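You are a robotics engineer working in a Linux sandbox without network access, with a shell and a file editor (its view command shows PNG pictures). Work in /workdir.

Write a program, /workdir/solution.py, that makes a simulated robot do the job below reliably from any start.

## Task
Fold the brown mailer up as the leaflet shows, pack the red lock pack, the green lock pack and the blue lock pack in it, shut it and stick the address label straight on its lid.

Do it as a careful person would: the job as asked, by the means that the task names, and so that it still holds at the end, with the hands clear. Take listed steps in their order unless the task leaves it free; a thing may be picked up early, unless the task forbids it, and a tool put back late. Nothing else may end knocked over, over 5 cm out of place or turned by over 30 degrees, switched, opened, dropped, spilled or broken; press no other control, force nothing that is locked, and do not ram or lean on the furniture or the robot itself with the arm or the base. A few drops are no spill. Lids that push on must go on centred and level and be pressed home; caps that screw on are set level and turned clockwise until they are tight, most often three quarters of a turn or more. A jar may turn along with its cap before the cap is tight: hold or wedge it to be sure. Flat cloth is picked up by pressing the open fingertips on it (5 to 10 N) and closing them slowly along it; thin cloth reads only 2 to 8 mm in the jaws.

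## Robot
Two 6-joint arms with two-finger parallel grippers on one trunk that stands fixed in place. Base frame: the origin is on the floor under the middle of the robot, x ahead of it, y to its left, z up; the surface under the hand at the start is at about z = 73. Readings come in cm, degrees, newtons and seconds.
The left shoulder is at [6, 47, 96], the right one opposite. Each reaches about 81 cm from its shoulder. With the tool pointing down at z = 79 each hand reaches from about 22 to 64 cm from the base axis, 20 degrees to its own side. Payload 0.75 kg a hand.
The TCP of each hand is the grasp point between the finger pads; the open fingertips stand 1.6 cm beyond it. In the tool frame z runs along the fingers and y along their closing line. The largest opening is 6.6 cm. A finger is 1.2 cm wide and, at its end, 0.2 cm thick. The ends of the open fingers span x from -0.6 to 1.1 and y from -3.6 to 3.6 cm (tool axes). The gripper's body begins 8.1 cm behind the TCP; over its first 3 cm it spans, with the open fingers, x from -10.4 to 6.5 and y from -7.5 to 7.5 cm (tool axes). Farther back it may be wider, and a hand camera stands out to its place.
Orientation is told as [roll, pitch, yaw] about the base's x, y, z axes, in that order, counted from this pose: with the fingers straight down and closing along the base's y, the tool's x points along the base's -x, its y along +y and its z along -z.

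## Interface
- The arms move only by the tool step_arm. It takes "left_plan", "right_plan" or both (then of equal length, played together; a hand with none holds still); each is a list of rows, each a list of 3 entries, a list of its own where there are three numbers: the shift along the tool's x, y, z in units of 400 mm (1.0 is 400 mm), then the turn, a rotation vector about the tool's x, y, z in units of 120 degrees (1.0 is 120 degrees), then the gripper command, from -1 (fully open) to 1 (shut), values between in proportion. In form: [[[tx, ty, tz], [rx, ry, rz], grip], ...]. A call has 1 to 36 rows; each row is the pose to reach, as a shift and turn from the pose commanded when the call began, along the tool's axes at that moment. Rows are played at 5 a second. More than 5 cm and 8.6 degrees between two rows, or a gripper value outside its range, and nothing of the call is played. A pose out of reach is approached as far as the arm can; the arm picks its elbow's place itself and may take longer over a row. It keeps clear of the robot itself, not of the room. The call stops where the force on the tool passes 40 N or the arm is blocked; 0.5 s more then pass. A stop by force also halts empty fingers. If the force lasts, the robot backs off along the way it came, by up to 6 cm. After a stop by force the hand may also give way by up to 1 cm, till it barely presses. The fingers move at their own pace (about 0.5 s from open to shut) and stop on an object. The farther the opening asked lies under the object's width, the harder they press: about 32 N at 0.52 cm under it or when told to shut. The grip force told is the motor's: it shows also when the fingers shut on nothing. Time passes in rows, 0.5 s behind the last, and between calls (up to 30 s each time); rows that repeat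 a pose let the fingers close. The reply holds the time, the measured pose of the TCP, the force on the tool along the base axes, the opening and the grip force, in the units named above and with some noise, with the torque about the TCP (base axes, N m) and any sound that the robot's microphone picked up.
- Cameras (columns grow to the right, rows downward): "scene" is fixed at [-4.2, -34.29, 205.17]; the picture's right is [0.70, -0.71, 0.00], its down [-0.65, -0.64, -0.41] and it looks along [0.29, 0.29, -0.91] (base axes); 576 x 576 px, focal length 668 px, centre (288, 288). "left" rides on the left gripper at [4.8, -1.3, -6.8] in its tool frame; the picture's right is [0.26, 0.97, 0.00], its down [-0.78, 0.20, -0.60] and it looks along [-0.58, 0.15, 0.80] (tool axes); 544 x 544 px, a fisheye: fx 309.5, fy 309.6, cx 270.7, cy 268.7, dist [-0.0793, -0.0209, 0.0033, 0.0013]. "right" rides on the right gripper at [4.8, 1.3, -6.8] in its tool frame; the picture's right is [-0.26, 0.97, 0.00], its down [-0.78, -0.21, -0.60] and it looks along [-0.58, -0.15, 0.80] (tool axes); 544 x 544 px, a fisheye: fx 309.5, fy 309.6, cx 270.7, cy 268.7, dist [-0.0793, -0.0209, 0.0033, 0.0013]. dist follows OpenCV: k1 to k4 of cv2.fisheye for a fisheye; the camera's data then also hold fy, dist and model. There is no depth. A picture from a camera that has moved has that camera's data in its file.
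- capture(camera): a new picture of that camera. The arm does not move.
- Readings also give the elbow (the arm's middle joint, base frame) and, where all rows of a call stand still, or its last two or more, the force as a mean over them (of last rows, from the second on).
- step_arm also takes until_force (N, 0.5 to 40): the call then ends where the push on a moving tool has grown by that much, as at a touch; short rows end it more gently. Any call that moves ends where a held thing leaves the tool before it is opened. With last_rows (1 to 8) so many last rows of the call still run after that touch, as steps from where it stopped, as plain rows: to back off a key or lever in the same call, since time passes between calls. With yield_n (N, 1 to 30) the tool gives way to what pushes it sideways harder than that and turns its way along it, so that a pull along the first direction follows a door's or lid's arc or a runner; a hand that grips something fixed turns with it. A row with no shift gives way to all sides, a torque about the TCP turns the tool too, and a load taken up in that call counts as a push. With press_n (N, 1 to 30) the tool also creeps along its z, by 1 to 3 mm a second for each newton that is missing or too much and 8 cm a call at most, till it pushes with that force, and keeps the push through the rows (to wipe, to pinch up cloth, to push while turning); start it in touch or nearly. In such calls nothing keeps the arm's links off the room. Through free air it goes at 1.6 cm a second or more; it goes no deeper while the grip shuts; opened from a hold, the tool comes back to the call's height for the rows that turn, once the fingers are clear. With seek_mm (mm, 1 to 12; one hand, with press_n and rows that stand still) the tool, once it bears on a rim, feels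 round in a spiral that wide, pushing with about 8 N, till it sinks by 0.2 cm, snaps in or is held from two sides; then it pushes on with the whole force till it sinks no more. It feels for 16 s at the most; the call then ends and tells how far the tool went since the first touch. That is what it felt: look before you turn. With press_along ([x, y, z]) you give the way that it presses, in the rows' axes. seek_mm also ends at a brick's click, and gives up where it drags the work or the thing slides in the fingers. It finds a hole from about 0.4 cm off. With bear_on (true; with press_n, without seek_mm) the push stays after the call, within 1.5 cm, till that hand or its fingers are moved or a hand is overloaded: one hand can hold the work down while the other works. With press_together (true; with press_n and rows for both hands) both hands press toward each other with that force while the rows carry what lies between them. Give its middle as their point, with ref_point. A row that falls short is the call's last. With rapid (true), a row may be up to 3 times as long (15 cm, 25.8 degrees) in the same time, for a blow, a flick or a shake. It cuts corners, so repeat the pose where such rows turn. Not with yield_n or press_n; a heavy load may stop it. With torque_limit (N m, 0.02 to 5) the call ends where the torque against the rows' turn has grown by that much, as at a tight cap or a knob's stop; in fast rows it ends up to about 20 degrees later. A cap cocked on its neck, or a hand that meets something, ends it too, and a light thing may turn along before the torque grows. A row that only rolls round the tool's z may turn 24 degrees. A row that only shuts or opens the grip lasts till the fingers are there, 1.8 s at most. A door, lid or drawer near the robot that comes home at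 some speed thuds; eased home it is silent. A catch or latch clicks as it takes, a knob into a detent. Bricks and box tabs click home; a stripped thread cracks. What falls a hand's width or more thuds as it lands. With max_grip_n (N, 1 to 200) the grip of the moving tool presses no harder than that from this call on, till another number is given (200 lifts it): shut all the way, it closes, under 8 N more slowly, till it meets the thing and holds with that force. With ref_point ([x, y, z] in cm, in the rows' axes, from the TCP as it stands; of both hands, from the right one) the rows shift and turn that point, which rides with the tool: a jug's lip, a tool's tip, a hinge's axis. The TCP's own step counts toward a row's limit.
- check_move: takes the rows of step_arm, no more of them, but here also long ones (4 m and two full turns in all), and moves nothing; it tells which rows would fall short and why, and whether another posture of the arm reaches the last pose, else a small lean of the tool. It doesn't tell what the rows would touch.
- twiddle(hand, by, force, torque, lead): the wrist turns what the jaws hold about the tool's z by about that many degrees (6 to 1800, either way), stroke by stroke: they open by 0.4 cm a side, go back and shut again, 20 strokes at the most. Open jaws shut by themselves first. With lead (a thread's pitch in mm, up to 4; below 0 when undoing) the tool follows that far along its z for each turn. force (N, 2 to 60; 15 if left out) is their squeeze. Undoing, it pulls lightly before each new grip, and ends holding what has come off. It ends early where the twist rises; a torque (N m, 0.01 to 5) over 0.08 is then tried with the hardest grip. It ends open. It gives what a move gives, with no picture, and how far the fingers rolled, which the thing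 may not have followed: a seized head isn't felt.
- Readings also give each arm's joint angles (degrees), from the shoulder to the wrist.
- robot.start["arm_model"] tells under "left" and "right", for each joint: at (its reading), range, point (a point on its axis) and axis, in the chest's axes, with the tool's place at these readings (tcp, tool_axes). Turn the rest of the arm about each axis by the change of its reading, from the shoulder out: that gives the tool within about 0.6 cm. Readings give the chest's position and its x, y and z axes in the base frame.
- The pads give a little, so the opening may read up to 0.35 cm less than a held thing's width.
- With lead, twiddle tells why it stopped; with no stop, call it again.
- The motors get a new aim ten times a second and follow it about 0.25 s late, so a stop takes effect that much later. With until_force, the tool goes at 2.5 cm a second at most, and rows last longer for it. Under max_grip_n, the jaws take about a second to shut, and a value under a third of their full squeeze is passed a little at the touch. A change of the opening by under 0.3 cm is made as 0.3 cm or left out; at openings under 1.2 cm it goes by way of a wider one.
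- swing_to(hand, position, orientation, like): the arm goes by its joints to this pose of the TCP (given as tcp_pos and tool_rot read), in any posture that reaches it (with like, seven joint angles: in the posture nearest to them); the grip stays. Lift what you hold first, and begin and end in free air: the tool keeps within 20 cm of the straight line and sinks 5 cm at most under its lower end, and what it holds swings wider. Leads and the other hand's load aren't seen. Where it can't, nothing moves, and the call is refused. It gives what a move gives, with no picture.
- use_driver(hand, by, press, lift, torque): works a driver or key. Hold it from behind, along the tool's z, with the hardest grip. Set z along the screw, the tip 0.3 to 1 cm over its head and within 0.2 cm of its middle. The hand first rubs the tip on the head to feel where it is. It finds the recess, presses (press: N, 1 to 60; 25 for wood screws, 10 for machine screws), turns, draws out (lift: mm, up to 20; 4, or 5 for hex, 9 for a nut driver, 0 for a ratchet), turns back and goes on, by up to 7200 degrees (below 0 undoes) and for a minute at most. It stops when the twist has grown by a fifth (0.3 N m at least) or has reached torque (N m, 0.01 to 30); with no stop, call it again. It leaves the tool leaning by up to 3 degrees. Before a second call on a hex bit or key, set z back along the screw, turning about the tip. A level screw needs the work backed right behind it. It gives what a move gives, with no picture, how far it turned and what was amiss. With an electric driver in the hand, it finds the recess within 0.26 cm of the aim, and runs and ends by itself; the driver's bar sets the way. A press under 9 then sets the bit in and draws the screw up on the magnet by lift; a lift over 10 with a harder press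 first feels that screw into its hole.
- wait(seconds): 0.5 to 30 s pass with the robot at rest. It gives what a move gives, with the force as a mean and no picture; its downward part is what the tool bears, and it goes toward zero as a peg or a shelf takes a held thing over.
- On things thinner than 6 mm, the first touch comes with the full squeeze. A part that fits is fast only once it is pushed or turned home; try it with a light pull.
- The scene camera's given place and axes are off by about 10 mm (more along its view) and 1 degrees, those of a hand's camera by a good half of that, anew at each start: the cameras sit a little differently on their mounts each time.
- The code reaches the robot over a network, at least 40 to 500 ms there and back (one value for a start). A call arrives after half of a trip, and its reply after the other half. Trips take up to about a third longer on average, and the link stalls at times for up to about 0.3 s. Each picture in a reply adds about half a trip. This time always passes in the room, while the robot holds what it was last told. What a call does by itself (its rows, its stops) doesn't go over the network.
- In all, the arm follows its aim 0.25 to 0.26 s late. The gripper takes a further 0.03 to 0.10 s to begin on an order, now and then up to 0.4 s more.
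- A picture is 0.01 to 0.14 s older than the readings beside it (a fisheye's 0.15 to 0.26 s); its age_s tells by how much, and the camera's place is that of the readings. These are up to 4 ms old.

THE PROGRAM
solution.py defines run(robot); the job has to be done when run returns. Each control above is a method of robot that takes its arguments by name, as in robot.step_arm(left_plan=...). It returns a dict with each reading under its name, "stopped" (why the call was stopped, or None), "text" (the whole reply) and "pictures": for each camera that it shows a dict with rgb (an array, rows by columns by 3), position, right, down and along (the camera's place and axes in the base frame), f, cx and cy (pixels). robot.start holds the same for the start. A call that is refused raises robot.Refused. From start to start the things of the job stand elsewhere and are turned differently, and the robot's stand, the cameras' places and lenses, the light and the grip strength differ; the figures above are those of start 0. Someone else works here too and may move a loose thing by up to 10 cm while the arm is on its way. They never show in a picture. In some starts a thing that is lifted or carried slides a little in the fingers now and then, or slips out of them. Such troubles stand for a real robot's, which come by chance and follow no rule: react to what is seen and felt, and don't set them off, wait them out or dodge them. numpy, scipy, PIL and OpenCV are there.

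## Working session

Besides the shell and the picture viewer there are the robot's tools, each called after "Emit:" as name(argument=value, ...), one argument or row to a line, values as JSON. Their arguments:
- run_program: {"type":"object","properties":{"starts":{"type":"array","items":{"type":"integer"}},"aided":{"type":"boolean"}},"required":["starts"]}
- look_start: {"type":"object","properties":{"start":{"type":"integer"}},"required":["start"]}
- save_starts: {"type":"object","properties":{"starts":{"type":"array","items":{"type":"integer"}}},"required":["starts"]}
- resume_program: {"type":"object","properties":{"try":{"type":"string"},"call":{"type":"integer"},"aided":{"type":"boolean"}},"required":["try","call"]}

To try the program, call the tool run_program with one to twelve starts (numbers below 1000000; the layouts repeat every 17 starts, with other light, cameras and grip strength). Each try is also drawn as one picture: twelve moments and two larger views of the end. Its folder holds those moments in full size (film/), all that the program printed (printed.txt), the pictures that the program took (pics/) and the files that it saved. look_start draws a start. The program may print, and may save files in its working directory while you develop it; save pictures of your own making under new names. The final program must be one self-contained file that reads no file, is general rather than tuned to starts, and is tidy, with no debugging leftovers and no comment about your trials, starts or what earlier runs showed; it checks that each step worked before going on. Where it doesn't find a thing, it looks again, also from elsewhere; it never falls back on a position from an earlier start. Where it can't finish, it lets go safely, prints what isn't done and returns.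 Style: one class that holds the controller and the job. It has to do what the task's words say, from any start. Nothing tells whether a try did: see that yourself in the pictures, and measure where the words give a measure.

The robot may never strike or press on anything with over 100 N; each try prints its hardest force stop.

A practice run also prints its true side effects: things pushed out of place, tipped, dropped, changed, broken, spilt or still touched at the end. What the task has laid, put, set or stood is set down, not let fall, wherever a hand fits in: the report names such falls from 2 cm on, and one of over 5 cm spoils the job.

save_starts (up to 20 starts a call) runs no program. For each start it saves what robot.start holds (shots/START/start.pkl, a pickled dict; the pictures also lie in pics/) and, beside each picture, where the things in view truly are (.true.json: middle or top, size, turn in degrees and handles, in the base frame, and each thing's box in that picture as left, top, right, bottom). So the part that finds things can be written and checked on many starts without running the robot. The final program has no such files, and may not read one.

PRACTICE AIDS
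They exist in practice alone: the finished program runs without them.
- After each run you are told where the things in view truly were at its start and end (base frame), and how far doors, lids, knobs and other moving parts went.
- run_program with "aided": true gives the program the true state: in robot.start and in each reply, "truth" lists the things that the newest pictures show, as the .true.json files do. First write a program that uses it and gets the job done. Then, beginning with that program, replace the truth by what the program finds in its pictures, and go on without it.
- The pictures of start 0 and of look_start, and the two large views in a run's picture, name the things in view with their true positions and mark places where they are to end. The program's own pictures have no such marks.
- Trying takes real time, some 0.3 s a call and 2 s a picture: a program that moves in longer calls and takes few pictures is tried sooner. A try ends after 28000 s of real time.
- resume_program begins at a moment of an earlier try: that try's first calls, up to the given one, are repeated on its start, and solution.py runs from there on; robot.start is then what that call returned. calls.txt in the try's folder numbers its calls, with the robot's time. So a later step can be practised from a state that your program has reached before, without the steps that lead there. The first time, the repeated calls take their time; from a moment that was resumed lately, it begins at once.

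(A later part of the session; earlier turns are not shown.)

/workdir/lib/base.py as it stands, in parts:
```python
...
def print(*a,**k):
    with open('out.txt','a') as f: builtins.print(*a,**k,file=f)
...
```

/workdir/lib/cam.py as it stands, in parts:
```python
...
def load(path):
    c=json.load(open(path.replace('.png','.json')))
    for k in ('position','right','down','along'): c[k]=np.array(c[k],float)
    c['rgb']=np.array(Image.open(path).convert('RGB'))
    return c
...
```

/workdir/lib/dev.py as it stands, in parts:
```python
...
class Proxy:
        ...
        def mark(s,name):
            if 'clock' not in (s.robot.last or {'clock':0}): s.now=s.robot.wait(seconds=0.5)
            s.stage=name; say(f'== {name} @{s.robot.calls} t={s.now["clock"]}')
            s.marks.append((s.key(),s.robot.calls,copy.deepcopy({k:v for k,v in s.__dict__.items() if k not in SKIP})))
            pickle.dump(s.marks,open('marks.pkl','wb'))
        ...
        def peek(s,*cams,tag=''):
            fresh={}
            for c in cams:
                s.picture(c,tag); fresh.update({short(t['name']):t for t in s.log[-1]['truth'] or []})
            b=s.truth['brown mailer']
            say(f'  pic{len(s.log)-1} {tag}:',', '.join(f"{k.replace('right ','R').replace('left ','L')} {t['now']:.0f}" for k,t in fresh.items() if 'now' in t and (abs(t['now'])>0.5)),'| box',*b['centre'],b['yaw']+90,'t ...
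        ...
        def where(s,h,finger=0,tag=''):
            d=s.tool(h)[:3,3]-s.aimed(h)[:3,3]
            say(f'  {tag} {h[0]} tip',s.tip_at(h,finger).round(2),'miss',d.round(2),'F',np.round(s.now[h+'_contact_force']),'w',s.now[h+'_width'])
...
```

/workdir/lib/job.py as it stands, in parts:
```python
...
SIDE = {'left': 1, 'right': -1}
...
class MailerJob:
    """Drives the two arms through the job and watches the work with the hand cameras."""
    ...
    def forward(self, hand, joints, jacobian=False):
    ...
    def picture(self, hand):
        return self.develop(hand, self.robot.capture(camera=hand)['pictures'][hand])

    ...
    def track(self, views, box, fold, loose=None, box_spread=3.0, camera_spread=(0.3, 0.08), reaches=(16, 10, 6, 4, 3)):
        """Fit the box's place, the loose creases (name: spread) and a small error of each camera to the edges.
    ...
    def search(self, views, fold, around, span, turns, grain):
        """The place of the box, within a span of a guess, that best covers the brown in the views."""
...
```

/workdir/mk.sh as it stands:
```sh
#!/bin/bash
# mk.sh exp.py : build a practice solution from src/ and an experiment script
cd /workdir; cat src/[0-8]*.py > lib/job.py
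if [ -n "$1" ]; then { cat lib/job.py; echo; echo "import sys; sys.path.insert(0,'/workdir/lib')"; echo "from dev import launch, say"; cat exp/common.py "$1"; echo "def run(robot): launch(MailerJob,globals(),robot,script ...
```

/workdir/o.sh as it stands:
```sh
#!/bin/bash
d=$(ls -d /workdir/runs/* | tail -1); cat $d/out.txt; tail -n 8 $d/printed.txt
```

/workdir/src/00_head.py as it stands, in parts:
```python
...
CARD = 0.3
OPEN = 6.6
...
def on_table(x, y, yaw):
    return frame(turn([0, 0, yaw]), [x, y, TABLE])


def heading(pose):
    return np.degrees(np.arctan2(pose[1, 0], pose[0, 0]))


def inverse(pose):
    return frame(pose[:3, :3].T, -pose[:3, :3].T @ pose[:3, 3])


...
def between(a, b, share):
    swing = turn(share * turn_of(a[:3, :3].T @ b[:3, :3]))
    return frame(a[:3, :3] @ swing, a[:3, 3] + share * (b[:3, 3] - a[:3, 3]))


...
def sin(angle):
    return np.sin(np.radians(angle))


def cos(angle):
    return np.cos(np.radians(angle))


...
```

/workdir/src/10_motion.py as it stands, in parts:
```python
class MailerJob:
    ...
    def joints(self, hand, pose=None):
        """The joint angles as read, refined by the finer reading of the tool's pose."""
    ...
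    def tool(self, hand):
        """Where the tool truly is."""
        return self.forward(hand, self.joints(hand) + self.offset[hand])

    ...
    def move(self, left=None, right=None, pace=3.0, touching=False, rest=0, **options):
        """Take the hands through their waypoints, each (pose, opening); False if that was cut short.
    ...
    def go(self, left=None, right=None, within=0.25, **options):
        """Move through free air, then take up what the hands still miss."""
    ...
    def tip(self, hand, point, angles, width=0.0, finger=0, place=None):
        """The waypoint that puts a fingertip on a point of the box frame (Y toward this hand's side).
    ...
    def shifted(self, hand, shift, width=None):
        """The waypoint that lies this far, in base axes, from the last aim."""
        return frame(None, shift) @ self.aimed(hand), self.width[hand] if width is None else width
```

View /workdir/tmp/a.png

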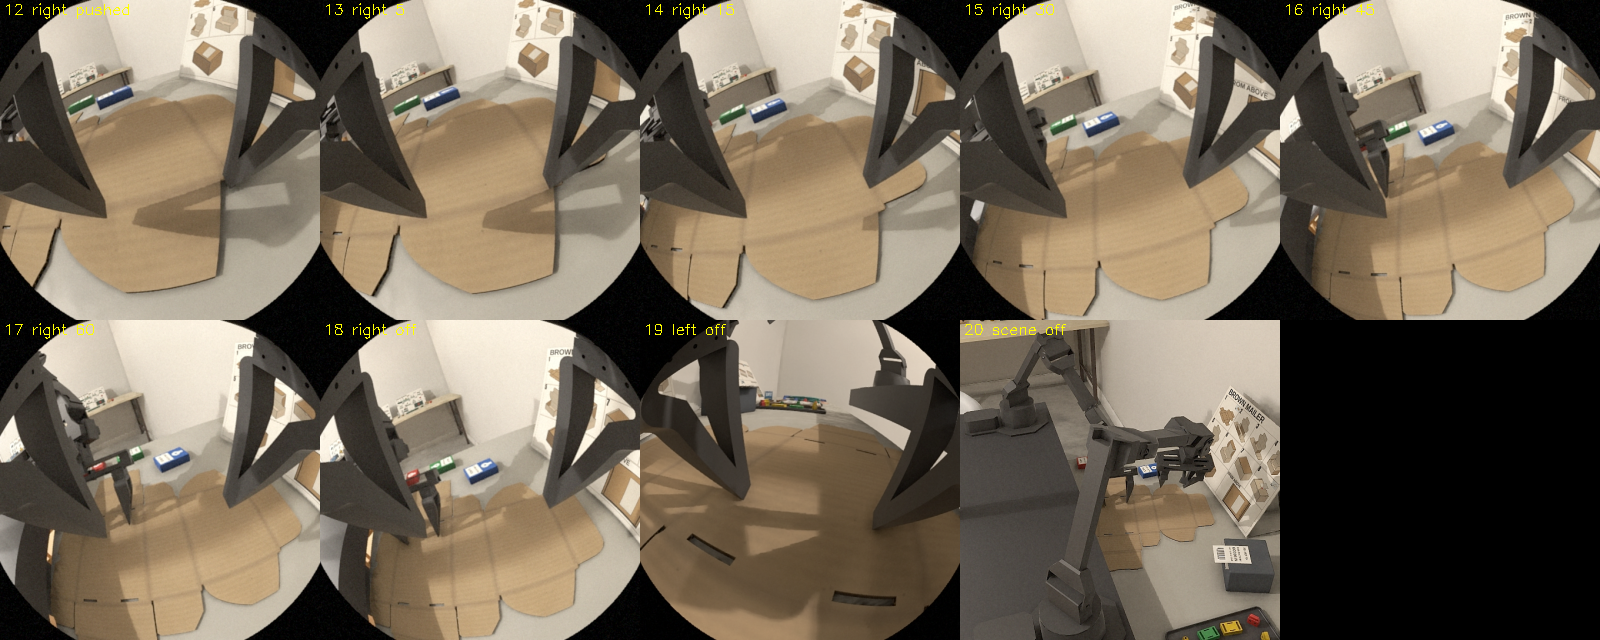

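```bash
cd /workdir; cat > tmp/t3.py <<'E'
import sys; sys.path.insert(0,'/workdir/lib')
from job import *; import pickle
np.set_printoptions(precision=3,suppress=True,linewidth=200)
class R: start=pickle.load(open('/workdir/shots/4/start.pkl','rb'))
j=MailerJob(R)
for run in ('013_start4','013_start6'):
    T=pickle.load(open(f'runs/{run}/trace.pkl','rb'))[:50 if '6' in run[-1] else 70]
    for h in SIDE:
        E=[];Q=[]
        for t in T:
            M,J=j.forward(h,t['q'][h],True); J=J*np.array([.01,.01,.01,1,1,1])[:,None]
            E.append(t['q'][h]-t['cmd'][h][-1]); Q.append(J.T@np.array(t['F'][h]))
        E=np.array(E);Q=np.array(Q)
        print(run,h,'Nm/deg',np.array([np.polyfit(E[:,k],Q[:,k],1)[0] for k in range(6)]),'corr',np.array([np.corrcoef(E[:,k],Q[:,k])[0,1] for k in range(6)]),'sd tau',Q.std(0))
print(np.c_[E,Q][:20].round(2))
E
python3 tmp/t3.py
```

```text
013_start4 left Nm/deg [ 0.627  1.606  3.084 -0.2   -0.321  0.003] corr [ 0.309  0.805  0.789 -0.359 -0.098  0.028] sd tau [0.448 1.563 1.748 0.221 0.989 0.046]
013_start4 right Nm/deg [ 0.57   1.579  2.598 -0.168 -0.453 -0.013] corr [ 0.239  0.796  0.801 -0.259 -0.131 -0.11 ] sd tau [0.505 1.505 1.863 0.237 1.108 0.049]
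013_start6 left Nm/deg [ 0.322  1.63   2.316 -0.06  -0.577  0.044] corr [ 0.138  0.777  0.707 -0.123 -0.199  0.323] sd tau [0.376 1.531 1.674 0.181 0.961 0.052]
013_start6 right Nm/deg [-0.048  1.482  3.534 -0.046 -0.628  0.011] corr [-0.024  0.742  0.838 -0.083 -0.156  0.086] sd tau [0.413 1.496 2.152 0.203 1.208 0.053]
[[ 0.31 -0.6  -0.46  0.09  0.25  0.26 -0.05 -1.27 -1.2   0.12 -0.02 -0.07]
 [ 0.36  0.39 -0.47  0.3   0.18 -0.16 -0.25  0.68 -0.89  0.14 -0.57  0.04]
 [ 0.18 -0.68 -0.42  0.49  0.34 -0.43 -0.59 -1.48 -1.31  0.14 -0.15  0.01]
 [-0.08 -0.81 -0.07  0.9   0.09 -0.5  -0.42 -1.68 -1.55  0.11 -0.17 -0.07]
 [-0.06 -0.41  0.34  0.61  0.05 -0.35 -0.02 -0.77  1.17 -0.23  0.71 -0.06]
 [ 0.    0.75  0.39  0.76 -0.26 -0.87 -0.1   1.96  0.78 -0.1  -0.34  0.06]
 [-0.22 -0.78  0.78  1.18 -0.37 -1.4   0.24 -0.5   1.04 -0.2   0.45 -0.07]
 [-0.53 -0.72  0.75  0.7   0.51 -0.94  0.33 -0.09  2.46 -0.36  1.42 -0.05]
 [-0.29  0.88  0.52  0.61  0.15 -0.98  0.06  2.77  1.84 -0.25  0.04  0.04]
 [-0.29  0.79  0.4   0.55  0.09 -1.04 -0.18  2.35  1.16 -0.14 -0.19  0.07]
 [-0.2  -0.39  0.34 -0.22  0.66 -0.09  0.16 -0.56  2.14 -0.54  1.17 -0.11]
 [ 0.09  1.04 -0.63 -0.2   0.35  0.46 -0.7   1.69 -1.7   0.31 -1.25  0.06]
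 [ 0.25 -0.66 -0.21  0.43  0.13 -0.56  0.12 -1.7  -1.56  0.3   0.17 -0.05]
 [ 0.09 -0.59  0.49  0.01  0.17  0.17  0.73 -0.42  2.4  -0.5   1.08 -0.07]
 [-0.28 -0.7   0.35 -0.12  0.42 -0.    1.22 -0.33  2.13 -0.23  1.03  0.06]
 [-0.14  1.06 -0.15  0.95 -0.41 -0.71 -0.6   1.3  -1.66  0.28 -1.36  0.03]
 [ 0.09  0.88  0.35  0.35  0.09  0.21  0.    2.71  2.19 -0.41 -0.12  0.08]
 [ 0.13 -0.46 -0.31  0.18  0.08  0.03  0.01 -1.53 -0.72  0.08  0.37 -0.07]
 [ 0.14  1.39 -0.74  0.37 -0.11  0.02 -0.67  1.78 -1.28  0.05 -1.43 -0.06]
 [ 0.22  1.26 -0.6   0.62 -0.21 -0.18 -0.39  1.34 -1.35  0.1  -1.19 -0.08]]
```

```bash
cd /workdir; cat > exp/common.py <<'E'
P0=on_table(0,0,0)
def park(j,*hands):
    j.move(**{h:j.tip(h,[33,20,19],[0,10,0],OPEN,place=P0) for h in hands or SIDE},pace=4,rest=1)
def look(j,hands=('left','right'),loose=None,tag='',span=4):
    V=[j.picture(h,tag) for h in hands]
    start=j.search(V,j.fold,j.box,span,range(-2*span,2*span+1,4),1.0) if span else j.box
    j.box,j.fold,_,e=j.track(V,start,j.fold,loose)
    b=j.truth['brown mailer']
    say(f'  look{len(j.log)-1}',j.box[:2,3],round(heading(j.box),1),'true',b['centre'][:2],b['yaw']+90,'good',e['good'].sum(),len(e['good']),{k:(round(j.fold[k]),j.truth.get(k,{}).get('now')) for k in loose or {}})
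def hold(j,h,pt,an=(0,-20,90),width=OPEN,above=5,depth=0.8):
    j.move(**{h:[j.tip(h,[*pt,above],an,width),j.tip(h,[*pt,1.2],an,width)]})
    j.move(**{h:j.tip(h,[pt[0],pt[1]+0.5*depth*sin(-an[1])/0.4,CARD-depth],an,width)},pace=1,touching=True); j.where(h,tag='hold')
def drag(j,pt,goal,an=(0,0,0),depth=0.5,above=5):
    start=j.box
    j.move(**{h:[j.tip(h,[*pt,z],an) for z in (above,1.2)] for h in SIDE})
    j.move(**{h:[j.tip(h,[*pt,CARD-depth],an,place=between(start,goal,t)) for t in (0,0.33,0.67,1)] for h in SIDE},pace=1,touching=True); j.box=goal
    for h in SIDE: j.where(h,tag='dragged')
    j.move(**{h:j.shifted(h,[0,0,above]) for h in SIDE},touching=True)
def rise(j,h,dz=4):
    j.move(**{h:j.shifted(h,[0,0,dz])},touching=True)
E
cat > exp/e3.py <<'E'
def script(j):
    if j.stage=='cal':
        drag(j,[9,12],on_table(29,-2,0)); park(j); look(j)
        j.mark('placed')
    hold(j,'left',[0,4]); look(j,['right'],span=0)
    j.mark('held')
    h='right'
    def P(a,r,Y=10.2,dz=0,an=(12,-20,90)): return j.tip(h,[5.9+r*cos(a),Y,r*sin(a)+dz],an,OPEN,-1)
    j.go(right=[P(0,17.6,dz=6),P(0,17.6,dz=1.2)]); j.where(h,-1,'above')
    j.move(right=P(0,17.6,dz=-0.25),pace=0.7,touching=True); j.where(h,-1,'planted')
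    j.move(right=P(0,15.5,dz=-0.25),pace=0.5,touching=True); j.where(h,-1,'pushed'); j.peek('right',tag='pushed')
    for a in (5,15,30,45,60):
        j.move(right=P(a,15.5),pace=1,touching=True); j.where(h,-1,a); j.peek('right',tag=a)
    j.move(right=P(55,20),pace=1,touching=True); j.peek('right','left','scene',tag='off')
E
./mk.sh exp/e3.py
```

```text
(no output)
```

Emit:
resume_program(
  try="014_start4",
  call=16,
  aided=true,
)

```text
start 4: the program ran to its end; ended at 62 s after 31 calls; force stops 0; side effects: order box is still touched; picture: runs/015_start4/film.png
truly, at the start (base frame, cm): brown mailer middle [28.7, -3.6, 73.1], turned -103.0 degrees; red lock pack middle [26.3, 26.7, 74.0], turned -96.0 degrees; brown mailer inside top [29.1, -3.6, 73.3], turned -103.0 degrees; green lock pack middle [37.5, 25.1, 74.0], turned 89.0 degrees; blue lock pack middle [45.9, 14.7, 74.0], turned -88.0 degrees; address label middle [49.5, -35.0, 80.5], turned -111.0 degrees; brown mailer left inner wall middle [33.1, 15.4, 73.1], turned to 0.0 degrees (shut 90.0, open 0.0); brown mailer left wall top middle [32.3, 12.0, 73.1], turned to 0.0 degrees (shut 90.0, open 0.0); brown mailer left back ear middle [40.0, 5.7, 73.1], turned to 0.0 degrees (shut 90.0, open 0.0); brown mailer left outer wall middle [31.5, 8.6, 73.1], turned to -0.0 degrees (shut 90.0, open 0.0); brown mailer right back ear middle [34.7, -16.9, 73.1], turned to 0.0 degrees (shut 90.0, open 0.0); brown mailer left lid wing middle [48.6, 2.6, 73.1], turned to 0.0 degrees (shut 90.0, open 0.0); brown mailer right outer wall middle [25.8, -15.7, 73.1], turned to -0.0 degrees (shut 90.0, open 0.0); brown mailer right wall top middle [25.0, -19.1, 73.1], turned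 to 0.0 degrees (shut 90.0, open 0.0); brown mailer back wall middle [37.5, -5.6, 73.1], turned to -0.0 degrees (shut 90.0, open 0.0); brown mailer right inner wall middle [24.3, -22.5, 73.1], turned to 0.0 degrees (shut 90.0, open 0.0)
truly, at the end (base frame, cm): brown mailer middle [29.3, -2.2, 73.1], turned -92.0 degrees; red lock pack middle [26.3, 26.7, 74.0], turned -96.0 degrees; brown mailer inside top [29.7, -2.2, 73.3], turned -92.0 degrees; green lock pack middle [37.5, 25.1, 74.0], turned 89.0 degrees; blue lock pack middle [45.9, 14.7, 74.0], turned -88.0 degrees; address label middle [49.5, -35.0, 80.5], turned -111.0 degrees; brown mailer left outer wall middle [29.9, 10.3, 73.1], turned to 0.0 degrees (shut 90.0, open 0.0); brown mailer front wall middle [20.3, -1.8, 73.2], turned to 0.1 degrees (shut 90.0, open 0.0); brown mailer back wall middle [38.4, -2.6, 73.2], turned to -0.0 degrees (shut 90.0, open 0.0); brown mailer left front ear middle [20.9, 9.8, 73.2], turned to 0.0 degrees (shut 90.0, open 0.0); brown mailer left wall top middle [30.0, 13.8, 73.2], turned to 0.0 degrees (shut 90.0, open 0.0); brown mailer left back ear middle [38.7, 9.0, 73.2], turned to 0.0 degrees (shut 90.0, open 0.0); brown mailer left inner wall middle [30.2, 17.2, 73.2], turned to -0.0 degrees (shut 90.0, open 0.0); brown mailer right outer wall middle [28.8, -14.7, 73.2], turned to 0.0 degrees (shut 90.0, open 0.0); brown mailer right front ear middle [19.9, -13.4, 73.2], turned to 0.0 degrees (shut 90.0, open 0.0); brown mailer right back ear middle [37.8, -14.2, 73.2], turned to 0.0 degrees (shut 90.0, open 0.0)
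truly, parts that move: brown mailer left inner wall turns from 90 (shut) to 0 (open) degrees: 0 at the start, 0 to 0 on the way, -0 at the end; brown mailer left wall top turns from 90 (shut) to 0 (open) degrees: 0 at the start, 0 to 0 on the way, 0 at the end; brown mailer left back ear turns from 90 (shut) to 0 (open) degrees: 0 at the start, 0 to 0 on the way, 0 at the end; brown mailer left outer wall turns from 90 (shut) to 0 (open) degrees: -0 at the start, -0 to -0 on the way, 0 at the end; brown mailer right back ear turns from 90 (shut) to 0 (open) degrees: 0 at the start, 0 to 0 on the way, 0 at the end; brown mailer left lid wing turns from 90 (shut) to 0 (open) degrees: 0 at the start, 0 to 0 on the way, 0 at the end; brown mailer right outer wall turns from 90 (shut) to 0 (open) degrees: -0 at the start, -0 to -0 on the way, 0 at the end; brown mailer right wall top turns from 90 (shut) to 0 (open) degrees: 0 at the start, 0 to 0 on the way, -0 at the end
```

```bash
cd /workdir; ./o.sh; python3 lib/view.py - "range(2,len(L))" 5 320
```

```text
resumed 0.02 014_start4 cal
  dragged l tip [ 9.14 12.   -0.01] miss [0.13 0.   0.19] F [ 8. -9. -5.] w 0.0
  dragged r tip [ 9.22 11.95  0.14] miss [0.21 0.05 0.34] F [-8. -9.  6.] w 0.0
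  look1 [29.54 -1.77] -2.2 true [29.3, -2.0] -2.0 good 186 188 {}
== placed @23 t=32.6
  hold l tip [0.33 4.07 0.18] miss [ 0.31 -0.28  0.68] F [-1.  4. 14.] w 6.6
  look2 [29.66 -1.85] -2.1 true [29.4, -2.1] -2.0 good 91 92 {}
== held @27 t=39.5
  above r tip [23.34 10.04  1.18] miss [-0.15  0.15 -0.02] F [16.  9. -6.] w 6.6
  planted r tip [23.43 10.12  0.17] miss [0.   0.1  0.43] F [-12.  -8.   8.] w 6.49
  pushed r tip [22.24 10.64  0.27] miss [ 0.79 -0.45  0.48] F [17.  7. -5.] w 6.6
  pic3 pushed:  | box 29.3 -2.2 73.1 -2.0 tilt 0
  5 r tip [21.15 10.31  1.38] miss [-0.18 -0.11  0.04] F [14.  8. -6.] w 6.6
  pic4 5:  | box 29.3 -2.2 73.1 -2.0 tilt 0
  15 r tip [20.93 10.23  3.99] miss [ 0.05 -0.03 -0.02] F [13.  8. -6.] w 6.6
  pic5 15:  | box 29.3 -2.2 73.1 -2.0 tilt 0
  30 r tip [19.29 10.35  7.69] miss [-0.04 -0.16 -0.07] F [13.  8. -4.] w 6.6
  pic6 30:  | box 29.3 -2.2 73.1 -2.0 tilt 0
  45 r tip [16.98 10.19 10.89] miss [ 0.12 -0.   -0.07] F [12.  8. -4.] w 6.6
  pic7 45:  | box 29.3 -2.2 73.1 -2.0 tilt 0
  60 r tip [13.79 10.35 13.43] miss [ 0.12 -0.16 -0.01] F [12.  8. -2.] w 6.6
  pic8 60:  | box 29.3 -2.2 73.1 -2.0 tilt 0
  pic11 off:  | box 29.3 -2.2 73.1 -2.0 tilt 0
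end @47 t=60.7
```

View /workdir/tmp/a.png

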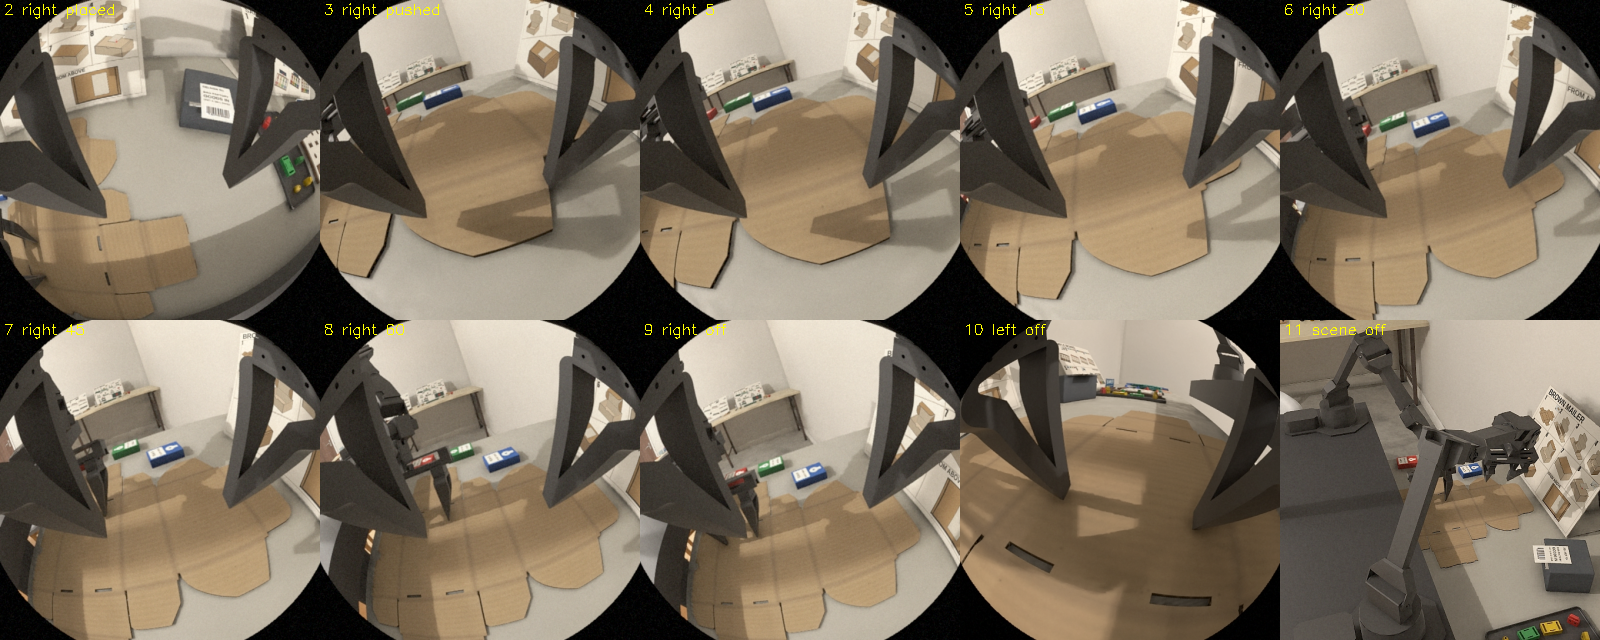

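```bash
cd /workdir; cat > exp/e3.py <<'E'
def script(j):
    h='right'
    def P(a,r,Y=10.2,dz=0,an=(15,0,70)): return j.tip(h,[5.9+r*cos(a),Y+0.36*(r-16.4),r*sin(a)+dz],an,OPEN,-1)
    j.go(right=[P(0,17.3,dz=6),P(0,17.3,dz=1.2)]); j.where(h,-1,'above')
    j.move(right=P(0,17.3,dz=-0.25),pace=0.7,touching=True); j.where(h,-1,'planted')
    j.move(right=P(0,14.8,dz=-0.25),pace=0.5,touching=True); j.where(h,-1,'pushed'); j.peek('right',tag='pushed')
    j.move(right=P(0,14.8,dz=0.1),pace=0.1,touching=True); j.where(h,-1,'eased'); j.peek('right',tag='eased')
    for a in (2,5,15,30,45,60):
        j.move(right=P(a,15),pace=0.3 if a<6 else 1,touching=True); j.where(h,-1,a); j.peek('right',tag=a)
    j.move(right=P(55,20),pace=1,touching=True); j.peek('right','left',tag='off')
E
./mk.sh exp/e3.py
```

```text
(no output)
```

Emit:
resume_program(
  try="015_start4",
  call=27,
  aided=true,
)

```text
start 4: the program ran to its end; ended at 64 s after 22 calls; force stops 0; side effects: order box is still touched; picture: runs/016_start4/film.png
truly, at the start (base frame, cm): brown mailer middle [28.7, -3.6, 73.1], turned -103.0 degrees; red lock pack middle [26.3, 26.7, 74.0], turned -96.0 degrees; brown mailer inside top [29.1, -3.6, 73.3], turned -103.0 degrees; green lock pack middle [37.5, 25.1, 74.0], turned 89.0 degrees; blue lock pack middle [45.9, 14.7, 74.0], turned -88.0 degrees; address label middle [49.5, -35.0, 80.5], turned -111.0 degrees; brown mailer left inner wall middle [33.1, 15.4, 73.1], turned to 0.0 degrees (shut 90.0, open 0.0); brown mailer left wall top middle [32.3, 12.0, 73.1], turned to 0.0 degrees (shut 90.0, open 0.0); brown mailer left back ear middle [40.0, 5.7, 73.1], turned to 0.0 degrees (shut 90.0, open 0.0); brown mailer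 left outer wall middle [31.5, 8.6, 73.1], turned to -0.0 degrees (shut 90.0, open 0.0); brown mailer right back ear middle [34.7, -16.9, 73.1], turned to 0.0 degrees (shut 90.0, open 0.0); brown mailer left lid wing middle [48.6, 2.6, 73.1], turned to 0.0 degrees (shut 90.0, open 0.0); brown mailer right outer wall middle [25.8, -15.7, 73.1], turned to -0.0 degrees (shut 90.0, open 0.0); brown mailer right wall top middle [25.0, -19.1, 73.1], turned to 0.0 degrees (shut 90.0, open 0.0); brown mailer back wall middle [37.5, -5.6, 73.1], turned to -0.0 degrees (shut 90.0, open 0.0); brown mailer right inner wall middle [24.3, -22.5, 73.1], turned to 0.0 degrees (shut 90.0, open 0.0)
truly, at the end (base frame, cm): brown mailer middle [29.2, -2.3, 73.1], turned -93.0 degrees; red lock pack middle [26.3, 26.7, 74.0], turned -96.0 degrees; brown mailer inside top [29.6, -2.3, 73.3], turned -93.0 degrees; green lock pack middle [37.5, 25.1, 74.0], turned 89.0 degrees; blue lock pack middle [45.9, 14.7, 74.0], turned -88.0 degrees; address label middle [49.5, -35.0, 80.5], turned -111.0 degrees; brown mailer left outer wall middle [29.9, 10.2, 73.2], turned to 0.0 degrees (shut 90.0, open 0.0); brown mailer front wall middle [20.2, -1.7, 73.2], turned to 0.1 degrees (shut 90.0, open 0.0); brown mailer back wall middle [38.2, -2.8, 73.2], turned to 0.0 degrees (shut 90.0, open 0.0); brown mailer left front ear middle [21.0, 9.9, 73.2], turned to 0.0 degrees (shut 90.0, open 0.0); brown mailer left back ear middle [38.8, 8.8, 73.2], turned to 0.0 degrees (shut 90.0, open 0.0); brown mailer right outer wall middle [28.4, -14.8, 73.2], turned to 0.0 degrees (shut 90.0, open 0.0); brown mailer right front ear middle [19.6, -13.3, 73.2], turned to 0.0 degrees (shut 90.0, open 0.0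); brown mailer lid middle [47.1, -3.4, 73.2], turned to -0.1 degrees (shut 90.0, open 0.0); brown mailer right back ear middle [37.4, -14.4, 73.2], turned to 0.0 degrees (shut 90.0, open 0.0); brown mailer right lid wing middle [46.5, -13.9, 73.2], turned to 1.3 degrees (shut 90.0, open 0.0)
truly, parts that move: brown mailer left inner wall turns from 90 (shut) to 0 (open) degrees: 0 at the start, 0 to 0 on the way, -0 at the end; brown mailer left wall top turns from 90 (shut) to 0 (open) degrees: 0 at the start, 0 to 0 on the way, 0 at the end; brown mailer left back ear turns from 90 (shut) to 0 (open) degrees: 0 at the start, 0 to 0 on the way, 0 at the end; brown mailer left outer wall turns from 90 (shut) to 0 (open) degrees: -0 at the start, -0 to -0 on the way, 0 at the end; brown mailer right back ear turns from 90 (shut) to 0 (open) degrees: 0 at the start, 0 to 0 on the way, 0 at the end; brown mailer left lid wing turns from 90 (shut) to 0 (open) degrees: 0 at the start, 0 to 0 on the way, 0 at the end; brown mailer right outer wall turns from 90 (shut) to 0 (open) degrees: -0 at the start, -0 to -0 on the way, 0 at the end; brown mailer right wall top turns from 90 (shut) to 0 (open) degrees: 0 at the start, 0 to 0 on the way, -0 at the end
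```

```bash
cd /workdir; ./o.sh; python3 lib/view.py - "range(0,len(L))" 5 320
```

```text
resumed 0.03 015_start4 held
  above r tip [23.23 10.37  1.09] miss [ 0.04  0.14 -0.11] F [-3. -2. -3.] w 6.6
  planted r tip [23.27 10.39 -0.09] miss [0.06 0.12 0.15] F [-10.  -7.   4.] w 6.6
  pushed r tip [22.15 10.79  0.1 ] miss [ 1.4  -1.15  0.32] F [23. 10. -6.] w 6.6
  pic0 pushed:  | box 29.3 -2.2 73.1 -3.0 tilt 0
  eased r tip [22.01 10.97  0.39] miss [ 1.26 -1.32  0.24] F [16.  6. -6.] w 6.6
  pic1 eased: Rwing 1, lid 1, back 1 | box 29.2 -2.2 73.1 -3.0 tilt 0
  2 r tip [22.   10.97  0.74] miss [ 1.07 -1.23  0.19] F [10.  4. -6.] w 6.6
  pic2 2: Rwing 1, lid 1, back 2 | box 29.2 -2.3 73.1 -3.0 tilt 0
  5 r tip [21.92 11.02  1.22] miss [ 1.05 -1.29 -0.11] F [16.  8. -7.] w 6.6
  pic3 5: Rwing 2, lid 2, back 3 | box 29.1 -2.3 73.1 -3.0 tilt 0
  15 r tip [20.13  9.56  3.92] miss [-0.25  0.13  0.05] F [17. 14. -6.] w 6.6
  pic4 15: Rwing 1 | box 29.1 -2.3 73.1 -3.0 tilt 0
  30 r tip [18.78  9.57  7.6 ] miss [-0.09  0.13  0.11] F [17. 13. -4.] w 6.6
  pic5 30: Rwing 1 | box 29.2 -2.3 73.1 -3.0 tilt 0
  45 r tip [16.47  9.69 10.56] miss [-0.04  0.   -0.05] F [15. 12. -2.] w 6.6
  pic6 45: Rwing 1 | box 29.2 -2.3 73.1 -3.0 tilt 0
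  60 r tip [13.37  9.6  13.02] miss [-0.03  0.09  0.03] F [14. 12. -1.] w 6.6
  pic7 60: Rwing 1 | box 29.2 -2.3 73.1 -3.0 tilt 0
  pic9 off:  | box 29.2 -2.3 73.1 -3.0 tilt 0
end @49 t=62.8
```

View /workdir/tmp/a.png

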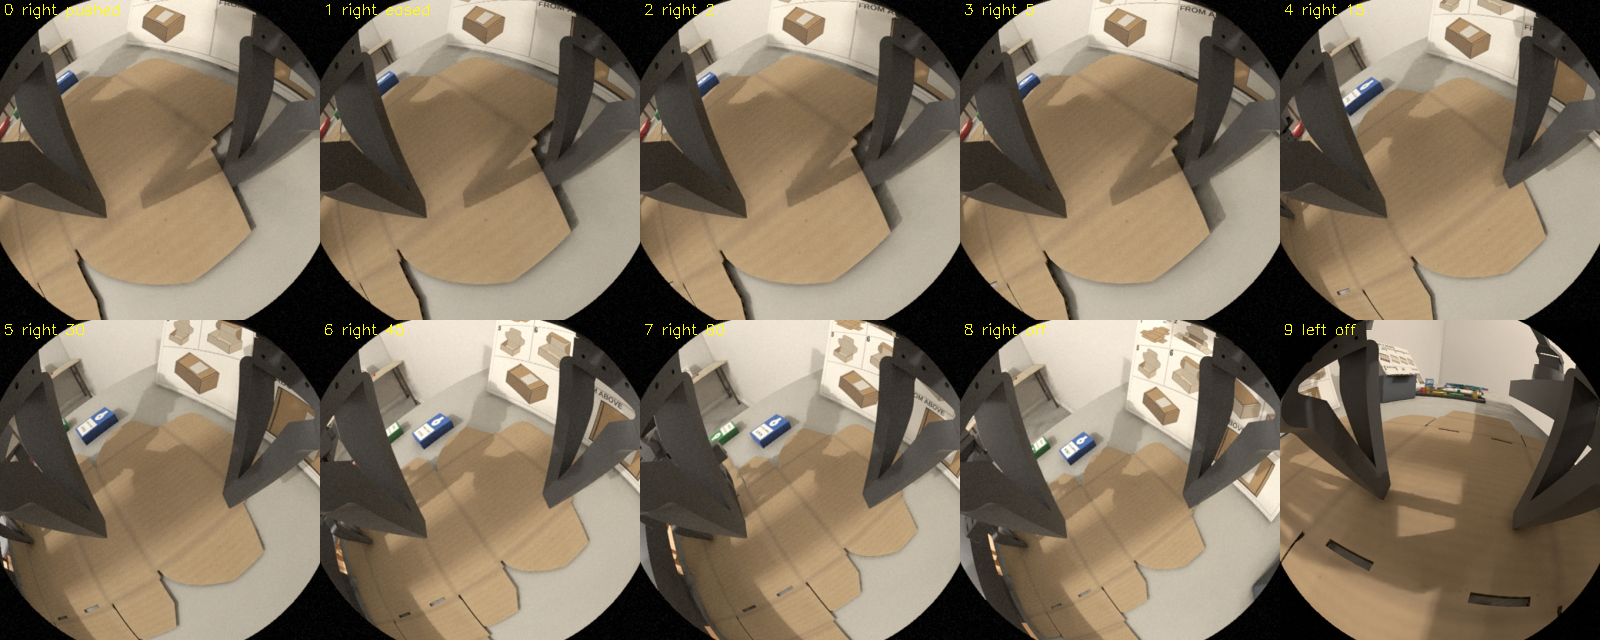

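```bash
cd /workdir; cat > exp/e4.py <<'E'
def script(j):
    j.verbose=True; D=[]
    for h in ('right',):
        for pt,an in (([36,22,0],[0,0,0]),([26,30,0],[20,0,0]),([45,22,0],[0,-20,90])):
            j.go(**{h:[j.tip(h,np.add(pt,[0,0,z]),an,place=P0) for z in (7,1)]})
            for d in ([0,0,-1],[0,0,-2],[1.5,0,-2],[0,0,-2],[-1.5,0,-2],[0,0,-2],[0,1.5,-2],[0,0,-2],[0,-1.5,-2],[0,-3,-2],[0,0,-1],[0,0,3]):
                j.move(**{h:j.tip(h,np.add(pt,d),an,place=P0)},pace=1,touching=True)
                say(d,(inverse(P0)@j.tool(h)@[0.25,0,1.6,1])[:3].round(2),(j.joints(h)-j.aim[h]).round(1),j.now[h+'_contact_force'],j.now[h+'_torque'])
E
./mk.sh exp/e4.py
```

```text
(no output)
```

Emit:
resume_program(
  try="015_start4",
  call=27,
  aided=true,
)

```text
start 4: the program ran to its end; ended at 101 s after 43 calls; force stops 27, the hardest at 60 N; side effects: none; picture: runs/017_start4/film.png
truly, at the start (base frame, cm): brown mailer middle [28.7, -3.6, 73.1], turned -103.0 degrees; red lock pack middle [26.3, 26.7, 74.0], turned -96.0 degrees; brown mailer inside top [29.1, -3.6, 73.3], turned -103.0 degrees; green lock pack middle [37.5, 25.1, 74.0], turned 89.0 degrees; blue lock pack middle [45.9, 14.7, 74.0], turned -88.0 degrees; address label middle [49.5, -35.0, 80.5], turned -111.0 degrees; brown mailer left inner wall middle [33.1, 15.4, 73.1], turned to 0.0 degrees (shut 90.0, open 0.0); brown mailer left wall top middle [32.3, 12.0, 73.1], turned to 0.0 degrees (shut 90.0, open 0.0); brown mailer left back ear middle [40.0, 5.7, 73.1], turned to 0.0 degrees (shut 90.0, open 0.0); brown mailer left outer wall middle [31.5, 8.6, 73.1], turned to -0.0 degrees (shut 90.0, open 0.0); brown mailer right back ear middle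 [34.7, -16.9, 73.1], turned to 0.0 degrees (shut 90.0, open 0.0); brown mailer left lid wing middle [48.6, 2.6, 73.1], turned to 0.0 degrees (shut 90.0, open 0.0); brown mailer right outer wall middle [25.8, -15.7, 73.1], turned to -0.0 degrees (shut 90.0, open 0.0); brown mailer right wall top middle [25.0, -19.1, 73.1], turned to 0.0 degrees (shut 90.0, open 0.0); brown mailer back wall middle [37.5, -5.6, 73.1], turned to -0.0 degrees (shut 90.0, open 0.0); brown mailer right inner wall middle [24.3, -22.5, 73.1], turned to 0.0 degrees (shut 90.0, open 0.0)
truly, at the end (base frame, cm): brown mailer middle [29.5, -2.3, 73.2], turned -92.0 degrees; red lock pack middle [26.3, 26.7, 74.0], turned -96.0 degrees; brown mailer inside top [29.9, -2.3, 73.3], turned -92.0 degrees; blue lock pack middle [45.9, 14.7, 74.0], turned -88.0 degrees; address label middle [49.5, -35.0, 80.5], turned -111.0 degrees; brown mailer left outer wall middle [29.9, 10.2, 73.2], turned to 0.0 degrees (shut 90.0, open 0.0); brown mailer front wall middle [20.5, -2.0, 73.2], turned to 0.1 degrees (shut 90.0, open 0.0); brown mailer back wall middle [38.6, -2.5, 73.1], turned to -0.0 degrees (shut 90.0, open 0.0); brown mailer right lid wing middle [47.2, -13.4, 73.2], turned to 0.0 degrees (shut 90.0, open 0.0); brown mailer left front ear middle [20.9, 9.6, 73.2], turned to 0.0 degrees (shut 90.0, open 0.0); brown mailer right back ear middle [38.0, -14.1, 73.2], turned to 0.0 degrees (shut 90.0, open 0.0); brown mailer left back ear middle [38.8, 9.1, 73.2], turned to 0.0 degrees (shut 90.0, open 0.0); brown mailer left inner wall middle [30.1, 17.2, 73.2], turned to -0.0 degrees (shut 90.0, open 0.0); brown mailer right inner wall middle [28.9, -21.7, 73.2], turned to -0.0 degrees (shut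 90.0, open 0.0); label feeder middle [53.1, -36.4, 76.7], turned -111.0 degrees; brown mailer right wall top middle [29.0, -18.2, 73.2], turned to -0.0 degrees (shut 90.0, open 0.0)
truly, parts that move: brown mailer left inner wall turns from 90 (shut) to 0 (open) degrees: 0 at the start, 0 to 0 on the way, -0 at the end; brown mailer left wall top turns from 90 (shut) to 0 (open) degrees: 0 at the start, 0 to 0 on the way, 0 at the end; brown mailer left back ear turns from 90 (shut) to 0 (open) degrees: 0 at the start, 0 to 0 on the way, 0 at the end; brown mailer left outer wall turns from 90 (shut) to 0 (open) degrees: -0 at the start, -0 to -0 on the way, 0 at the end; brown mailer right back ear turns from 90 (shut) to 0 (open) degrees: 0 at the start, 0 to 0 on the way, 0 at the end; brown mailer left lid wing turns from 90 (shut) to 0 (open) degrees: 0 at the start, 0 to 0 on the way, 0 at the end; brown mailer right outer wall turns from 90 (shut) to 0 (open) degrees: -0 at the start, -0 to -0 on the way, 0 at the end; brown mailer right wall top turns from 90 (shut) to 0 (open) degrees: 0 at the start, 0 to 0 on the way, -0 at the end
```

```bash
cd /workdir; ./o.sh
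```

```text
resumed 0.03 015_start4 held
[0, 0, -1] [ 36.08 -21.88  -0.12] [ 0.  -1.2 -0.1  0.1  1.2 -0.1] [-13.4, -11.9, 29.5] [-0.17, 0.44, 0.01]
   !31 [45.0] stopped in row 1 (right hand): the force on the tool passed its limit at 50 N (the readings are from after the stop); the commanded pose is now the measured one
[0, 0, -2] [ 36.17 -21.78  -0.09] [0. 0. 0. 0. 0. 0.] [3.4, 2.7, 0.0] [-0.07, 0.07, 0.0]
   !32 [46.3] stopped in row 3 (right hand): the force on the tool passed its limit at 52 N (the readings are from after the stop); the commanded pose is now the measured one
[1.5, 0, -2] [ 36.18 -21.73  -0.1 ] [0. 0. 0. 0. 0. 0.] [1.9, 1.9, 5.6] [-0.2, 0.12, -0.03]
   !33 [47.6] stopped in row 2 (right hand): the force on the tool passed its limit at 56 N (the readings are from after the stop); the commanded pose is now the measured one
[0, 0, -2] [ 36.22 -21.8   -0.08] [0. 0. 0. 0. 0. 0.] [-2.1, -2.7, 0.4] [0.19, -0.1, -0.06]
   !34 [49.2] stopped in row 3 (right hand): the force on the tool passed its limit at 56 N (the readings are from after the stop); the commanded pose is now the measured one
[-1.5, 0, -2] [ 36.13 -21.84  -0.09] [0. 0. 0. 0. 0. 0.] [-0.8, 0.1, 2.0] [0.13, -0.19, 0.04]
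   !35 [50.9] stopped in row 2 (right hand): the force on the tool passed its limit at 50 N (the readings are from after the stop); the commanded pose is now the measured one
[0, 0, -2] [ 36.14 -21.8   -0.11] [0. 0. 0. 0. 0. 0.] [2.0, 2.1, 5.2] [-0.18, 0.3, -0.04]
   !36 [52.5] stopped in row 3 (right hand): the force on the tool passed its limit at 56 N (the readings are from after the stop); the commanded pose is now the measured one
[0, 1.5, -2] [ 36.13 -21.84  -0.09] [0. 0. 0. 0. 0. 0.] [-2.2, -2.9, 1.5] [0.14, -0.21, 0.02]
   !37 [53.8] stopped in row 2 (right hand): the force on the tool passed its limit at 58 N (the readings are from after the stop); the commanded pose is now the measured one
[0, 0, -2] [ 36.15 -21.68  -0.1 ] [0. 0. 0. 0. 0. 0.] [0.6, 1.1, 7.0] [0.12, 0.04, -0.09]
   !38 [55.1] stopped in row 3 (right hand): the force on the tool passed its limit at 48 N (the readings are from after the stop); the commanded pose is now the measured one
[0, -1.5, -2] [ 36.29 -21.84  -0.09] [0. 0. 0. 0. 0. 0.] [2.0, 2.4, 0.7] [-0.16, 0.13, 0.05]
   !39 [56.5] stopped in row 3 (right hand): the force on the tool passed its limit at 47 N (the readings are from after the stop); the commanded pose is now the measured one
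[0, -3, -2] [ 36.29 -21.82  -0.11] [0. 0. 0. 0. 0. 0.] [1.6, 1.7, 2.5] [-0.14, 0.08, 0.06]
[0, 0, -1] [ 36.34 -21.81  -0.1 ] [ 0.1 -1.2 -0.2 -0.6  0.8 -0.3] [-5.9, -5.1, 38.3] [-0.28, 0.6, 0.16]
[0, 0, 3] [ 36.01 -22.01   2.79] [-0.1  0.3  0.1  0.2 -0.4 -0.2] [2.7, 2.8, -6.6] [0.15, -0.19, 0.06]
   !44 [63.7] stopped in row 2 (right hand): the force on the tool passed its limit at 49 N (the readings are from after the stop); the commanded pose is now the measured one
[0, 0, -1] [ 26.23 -29.88   0.08] [0. 0. 0. 0. 0. 0.] [-1.2, -2.2, 8.4] [-0.21, 0.11, 0.04]
   !45 [65.0] stopped in row 3 (right hand): the force on the tool passed its limit at 46 N (the readings are from after the stop); the commanded pose is now the measured one
[0, 0, -2] [ 26.19 -29.93   0.07] [0. 0. 0. 0. 0. 0.] [-1.5, -1.5, 7.7] [-0.21, 0.04, -0.07]
   !46 [66.2] stopped in row 3 (right hand): the force on the tool passed its limit at 60 N (the readings are from after the stop); the commanded pose is now the measured one
[1.5, 0, -2] [ 26.19 -29.96   0.05] [0. 0. 0. 0. 0. 0.] [-0.6, -0.4, 3.1] [0.23, 0.17, -0.01]
   !47 [67.4] stopped in row 3 (right hand): the force on the tool passed its limit at 60 N (the readings are from after the stop); the commanded pose is now the measured one
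[0, 0, -2] [ 26.18 -29.94   0.07] [0. 0. 0. 0. 0. 0.] [-2.2, 1.1, 1.3] [-0.13, -0.12, -0.1]
   !48 [68.7] right hand out of reach, approached as far as the arm can: row 3 (row 3: the arm would meet the robot's body; short by 0.5 cm and 0.0 degrees) stopped in row 3 (right hand): the force on the tool passed its limit at 53 N (the readings are from after the stop); the commanded pose is now the measured one
[-1.5, 0, -2] [ 26.2  -29.96   0.07] [0. 0. 0. 0. 0. 0.] [-1.5, 0.3, 3.4] [-0.12, -0.04, -0.13]
   !49 [70.2] stopped in row 3 (right hand): the force on the tool passed its limit at 53 N (the readings are from after the stop); the commanded pose is now the measured one
[0, 0, -2] [ 26.21 -29.93   0.08] [0. 0. 0. 0. 0. 0.] [-0.3, -1.9, 5.0] [-0.21, 0.04, -0.08]
   !50 [71.5] stopped in row 3 (right hand): the force on the tool passed its limit at 53 N (the readings are from after the stop); the commanded pose is now the measured one
[0, 1.5, -2] [ 26.14 -30.02   0.07] [0. 0. 0. 0. 0. 0.] [-2.2, 0.2, 3.8] [-0.13, -0.07, -0.1]
   !51 [73.0] stopped in row 3 (right hand): the force on the tool passed its limit at 49 N (the readings are from after the stop); the commanded pose is now the measured one
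[0, 0, -2] [ 26.15 -30.     0.07] [0. 0. 0. 0. 0. 0.] [-2.3, -2.3, 6.9] [-0.21, 0.0, -0.07]
   !52 [74.5] stopped in row 3 (right hand): the force on the tool passed its limit at 47 N (the readings are from after the stop); the commanded pose is now the measured one
[0, -1.5, -2] [ 26.13 -30.05   0.06] [0. 0. 0. 0. 0. 0.] [-1.3, -1.9, 7.3] [-0.3, 0.01, 0.02]
   !53 [75.7] stopped in row 3 (right hand): the force on the tool passed its limit at 50 N (the readings are from after the stop); the commanded pose is now the measured one
[0, -3, -2] [ 26.   -30.06   0.06] [0. 0. 0. 0. 0. 0.] [-1.8, -1.9, 8.6] [-0.27, 0.06, -0.05]
   !54 [77.0] stopped in row 2 (right hand): the force on the tool passed its limit at 44 N (the readings are from after the stop); the commanded pose is now the measured one
[0, 0, -1] [ 26.   -30.06   0.05] [0. 0. 0. 0. 0. 0.] [-1.3, -2.2, 10.0] [-0.34, 0.06, 0.04]
[0, 0, 3] [ 25.97 -30.     2.88] [ 0.1  0.4 -0.3 -0.9  0.1  0.8] [-1.3, -1.2, -5.7] [-0.06, -0.21, -0.11]
[0, 0, -1] [ 45.31 -21.96   0.16] [-0.1 -1.5  0.  -0.6  0.8  0.9] [-19.3, -11.9, 30.4] [-0.33, -0.07, -0.06]
   !60 [86.5] stopped in row 1 (right hand): the force on the tool passed its limit at 48 N (the readings are from after the stop); the commanded pose is now the measured one
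[0, 0, -2] [ 45.27 -21.94   0.17] [0. 0. 0. 0. 0. 0.] [1.2, 1.2, 2.7] [0.02, 0.12, 0.0]
   !61 [87.8] stopped in row 3 (right hand): the force on the tool passed its limit at 54 N (the readings are from after the stop); the commanded pose is now the measured one
[1.5, 0, -2] [ 45.52 -21.91   0.19] [0. 0. 0. 0. 0. 0.] [2.9, 0.2, 6.0] [-0.13, 0.27, 0.06]
   !62 [89.5] stopped in row 3 (right hand): the force on the tool passed its limit at 47 N (the readings are from after the stop); the commanded pose is now the measured one
[0, 0, -2] [ 45.72 -21.94   0.19] [0. 0. 0. 0. 0. 0.] [-4.7, -2.6, 1.0] [0.04, -0.16, -0.1]
[-1.5, 0, -2] [ 45.78 -21.93   0.2 ] [-1.  -2.2 -1.2  0.1 -0.6  0.1] [6.9, -3.2, 28.3] [-0.23, 0.16, 0.13]
   !64 [92.5] stopped in row 2 (right hand): the force on the tool passed its limit at 40 N (the readings are from after the stop); the commanded pose is now the measured one
[0, 0, -2] [ 45.81 -21.87   0.17] [0. 0. 0. 0. 0. 0.] [3.3, 1.0, 5.0] [-0.17, 0.27, 0.13]
[0, 1.5, -2] [ 45.83 -21.87   0.19] [ 1.3 -2.4 -0.6  1.  -0.1  1.1] [-2.1, 0.7, 30.7] [-0.18, 0.32, 0.08]
   !66 [95.2] stopped in row 2 (right hand): the force on the tool passed its limit at 40 N (the readings are from after the stop); the commanded pose is now the measured one
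[0, 0, -2] [ 45.81 -21.87   0.17] [0. 0. 0. 0. 0. 0.] [2.0, -0.5, 4.3] [-0.17, 0.08, 0.04]
   !67 [96.6] stopped in row 3 (right hand): the force on the tool passed its limit at 48 N (the readings are from after the stop); the commanded pose is now the measured one
[0, -1.5, -2] [ 45.99 -21.81   0.19] [0. 0. 0. 0. 0. 0.] [1.0, 0.6, 1.4] [-0.02, -0.16, -0.05]
   !68 [98.0] stopped in row 4 (right hand): the force on the tool passed its limit at 50 N (the readings are from after the stop); the commanded pose is now the measured one
[0, -3, -2] [ 46.21 -21.75   0.17] [0. 0. 0. 0. 0. 0.] [2.2, 1.2, -1.1] [0.03, 0.04, 0.03]
[0, 0, -1] [ 46.14 -21.78   0.17] [-0.2 -1.3 -0.3  0.3 -1.   0.5] [10.4, 3.4, 12.0] [-0.07, 0.17, 0.06]
[0, 0, 3] [ 44.93 -21.91   3.2 ] [ 0.3 -0.5  0.4 -0.4 -0.5  0.6] [9.2, 4.3, -7.0] [0.05, -0.22, -0.11]
end @70 t=100.8
```

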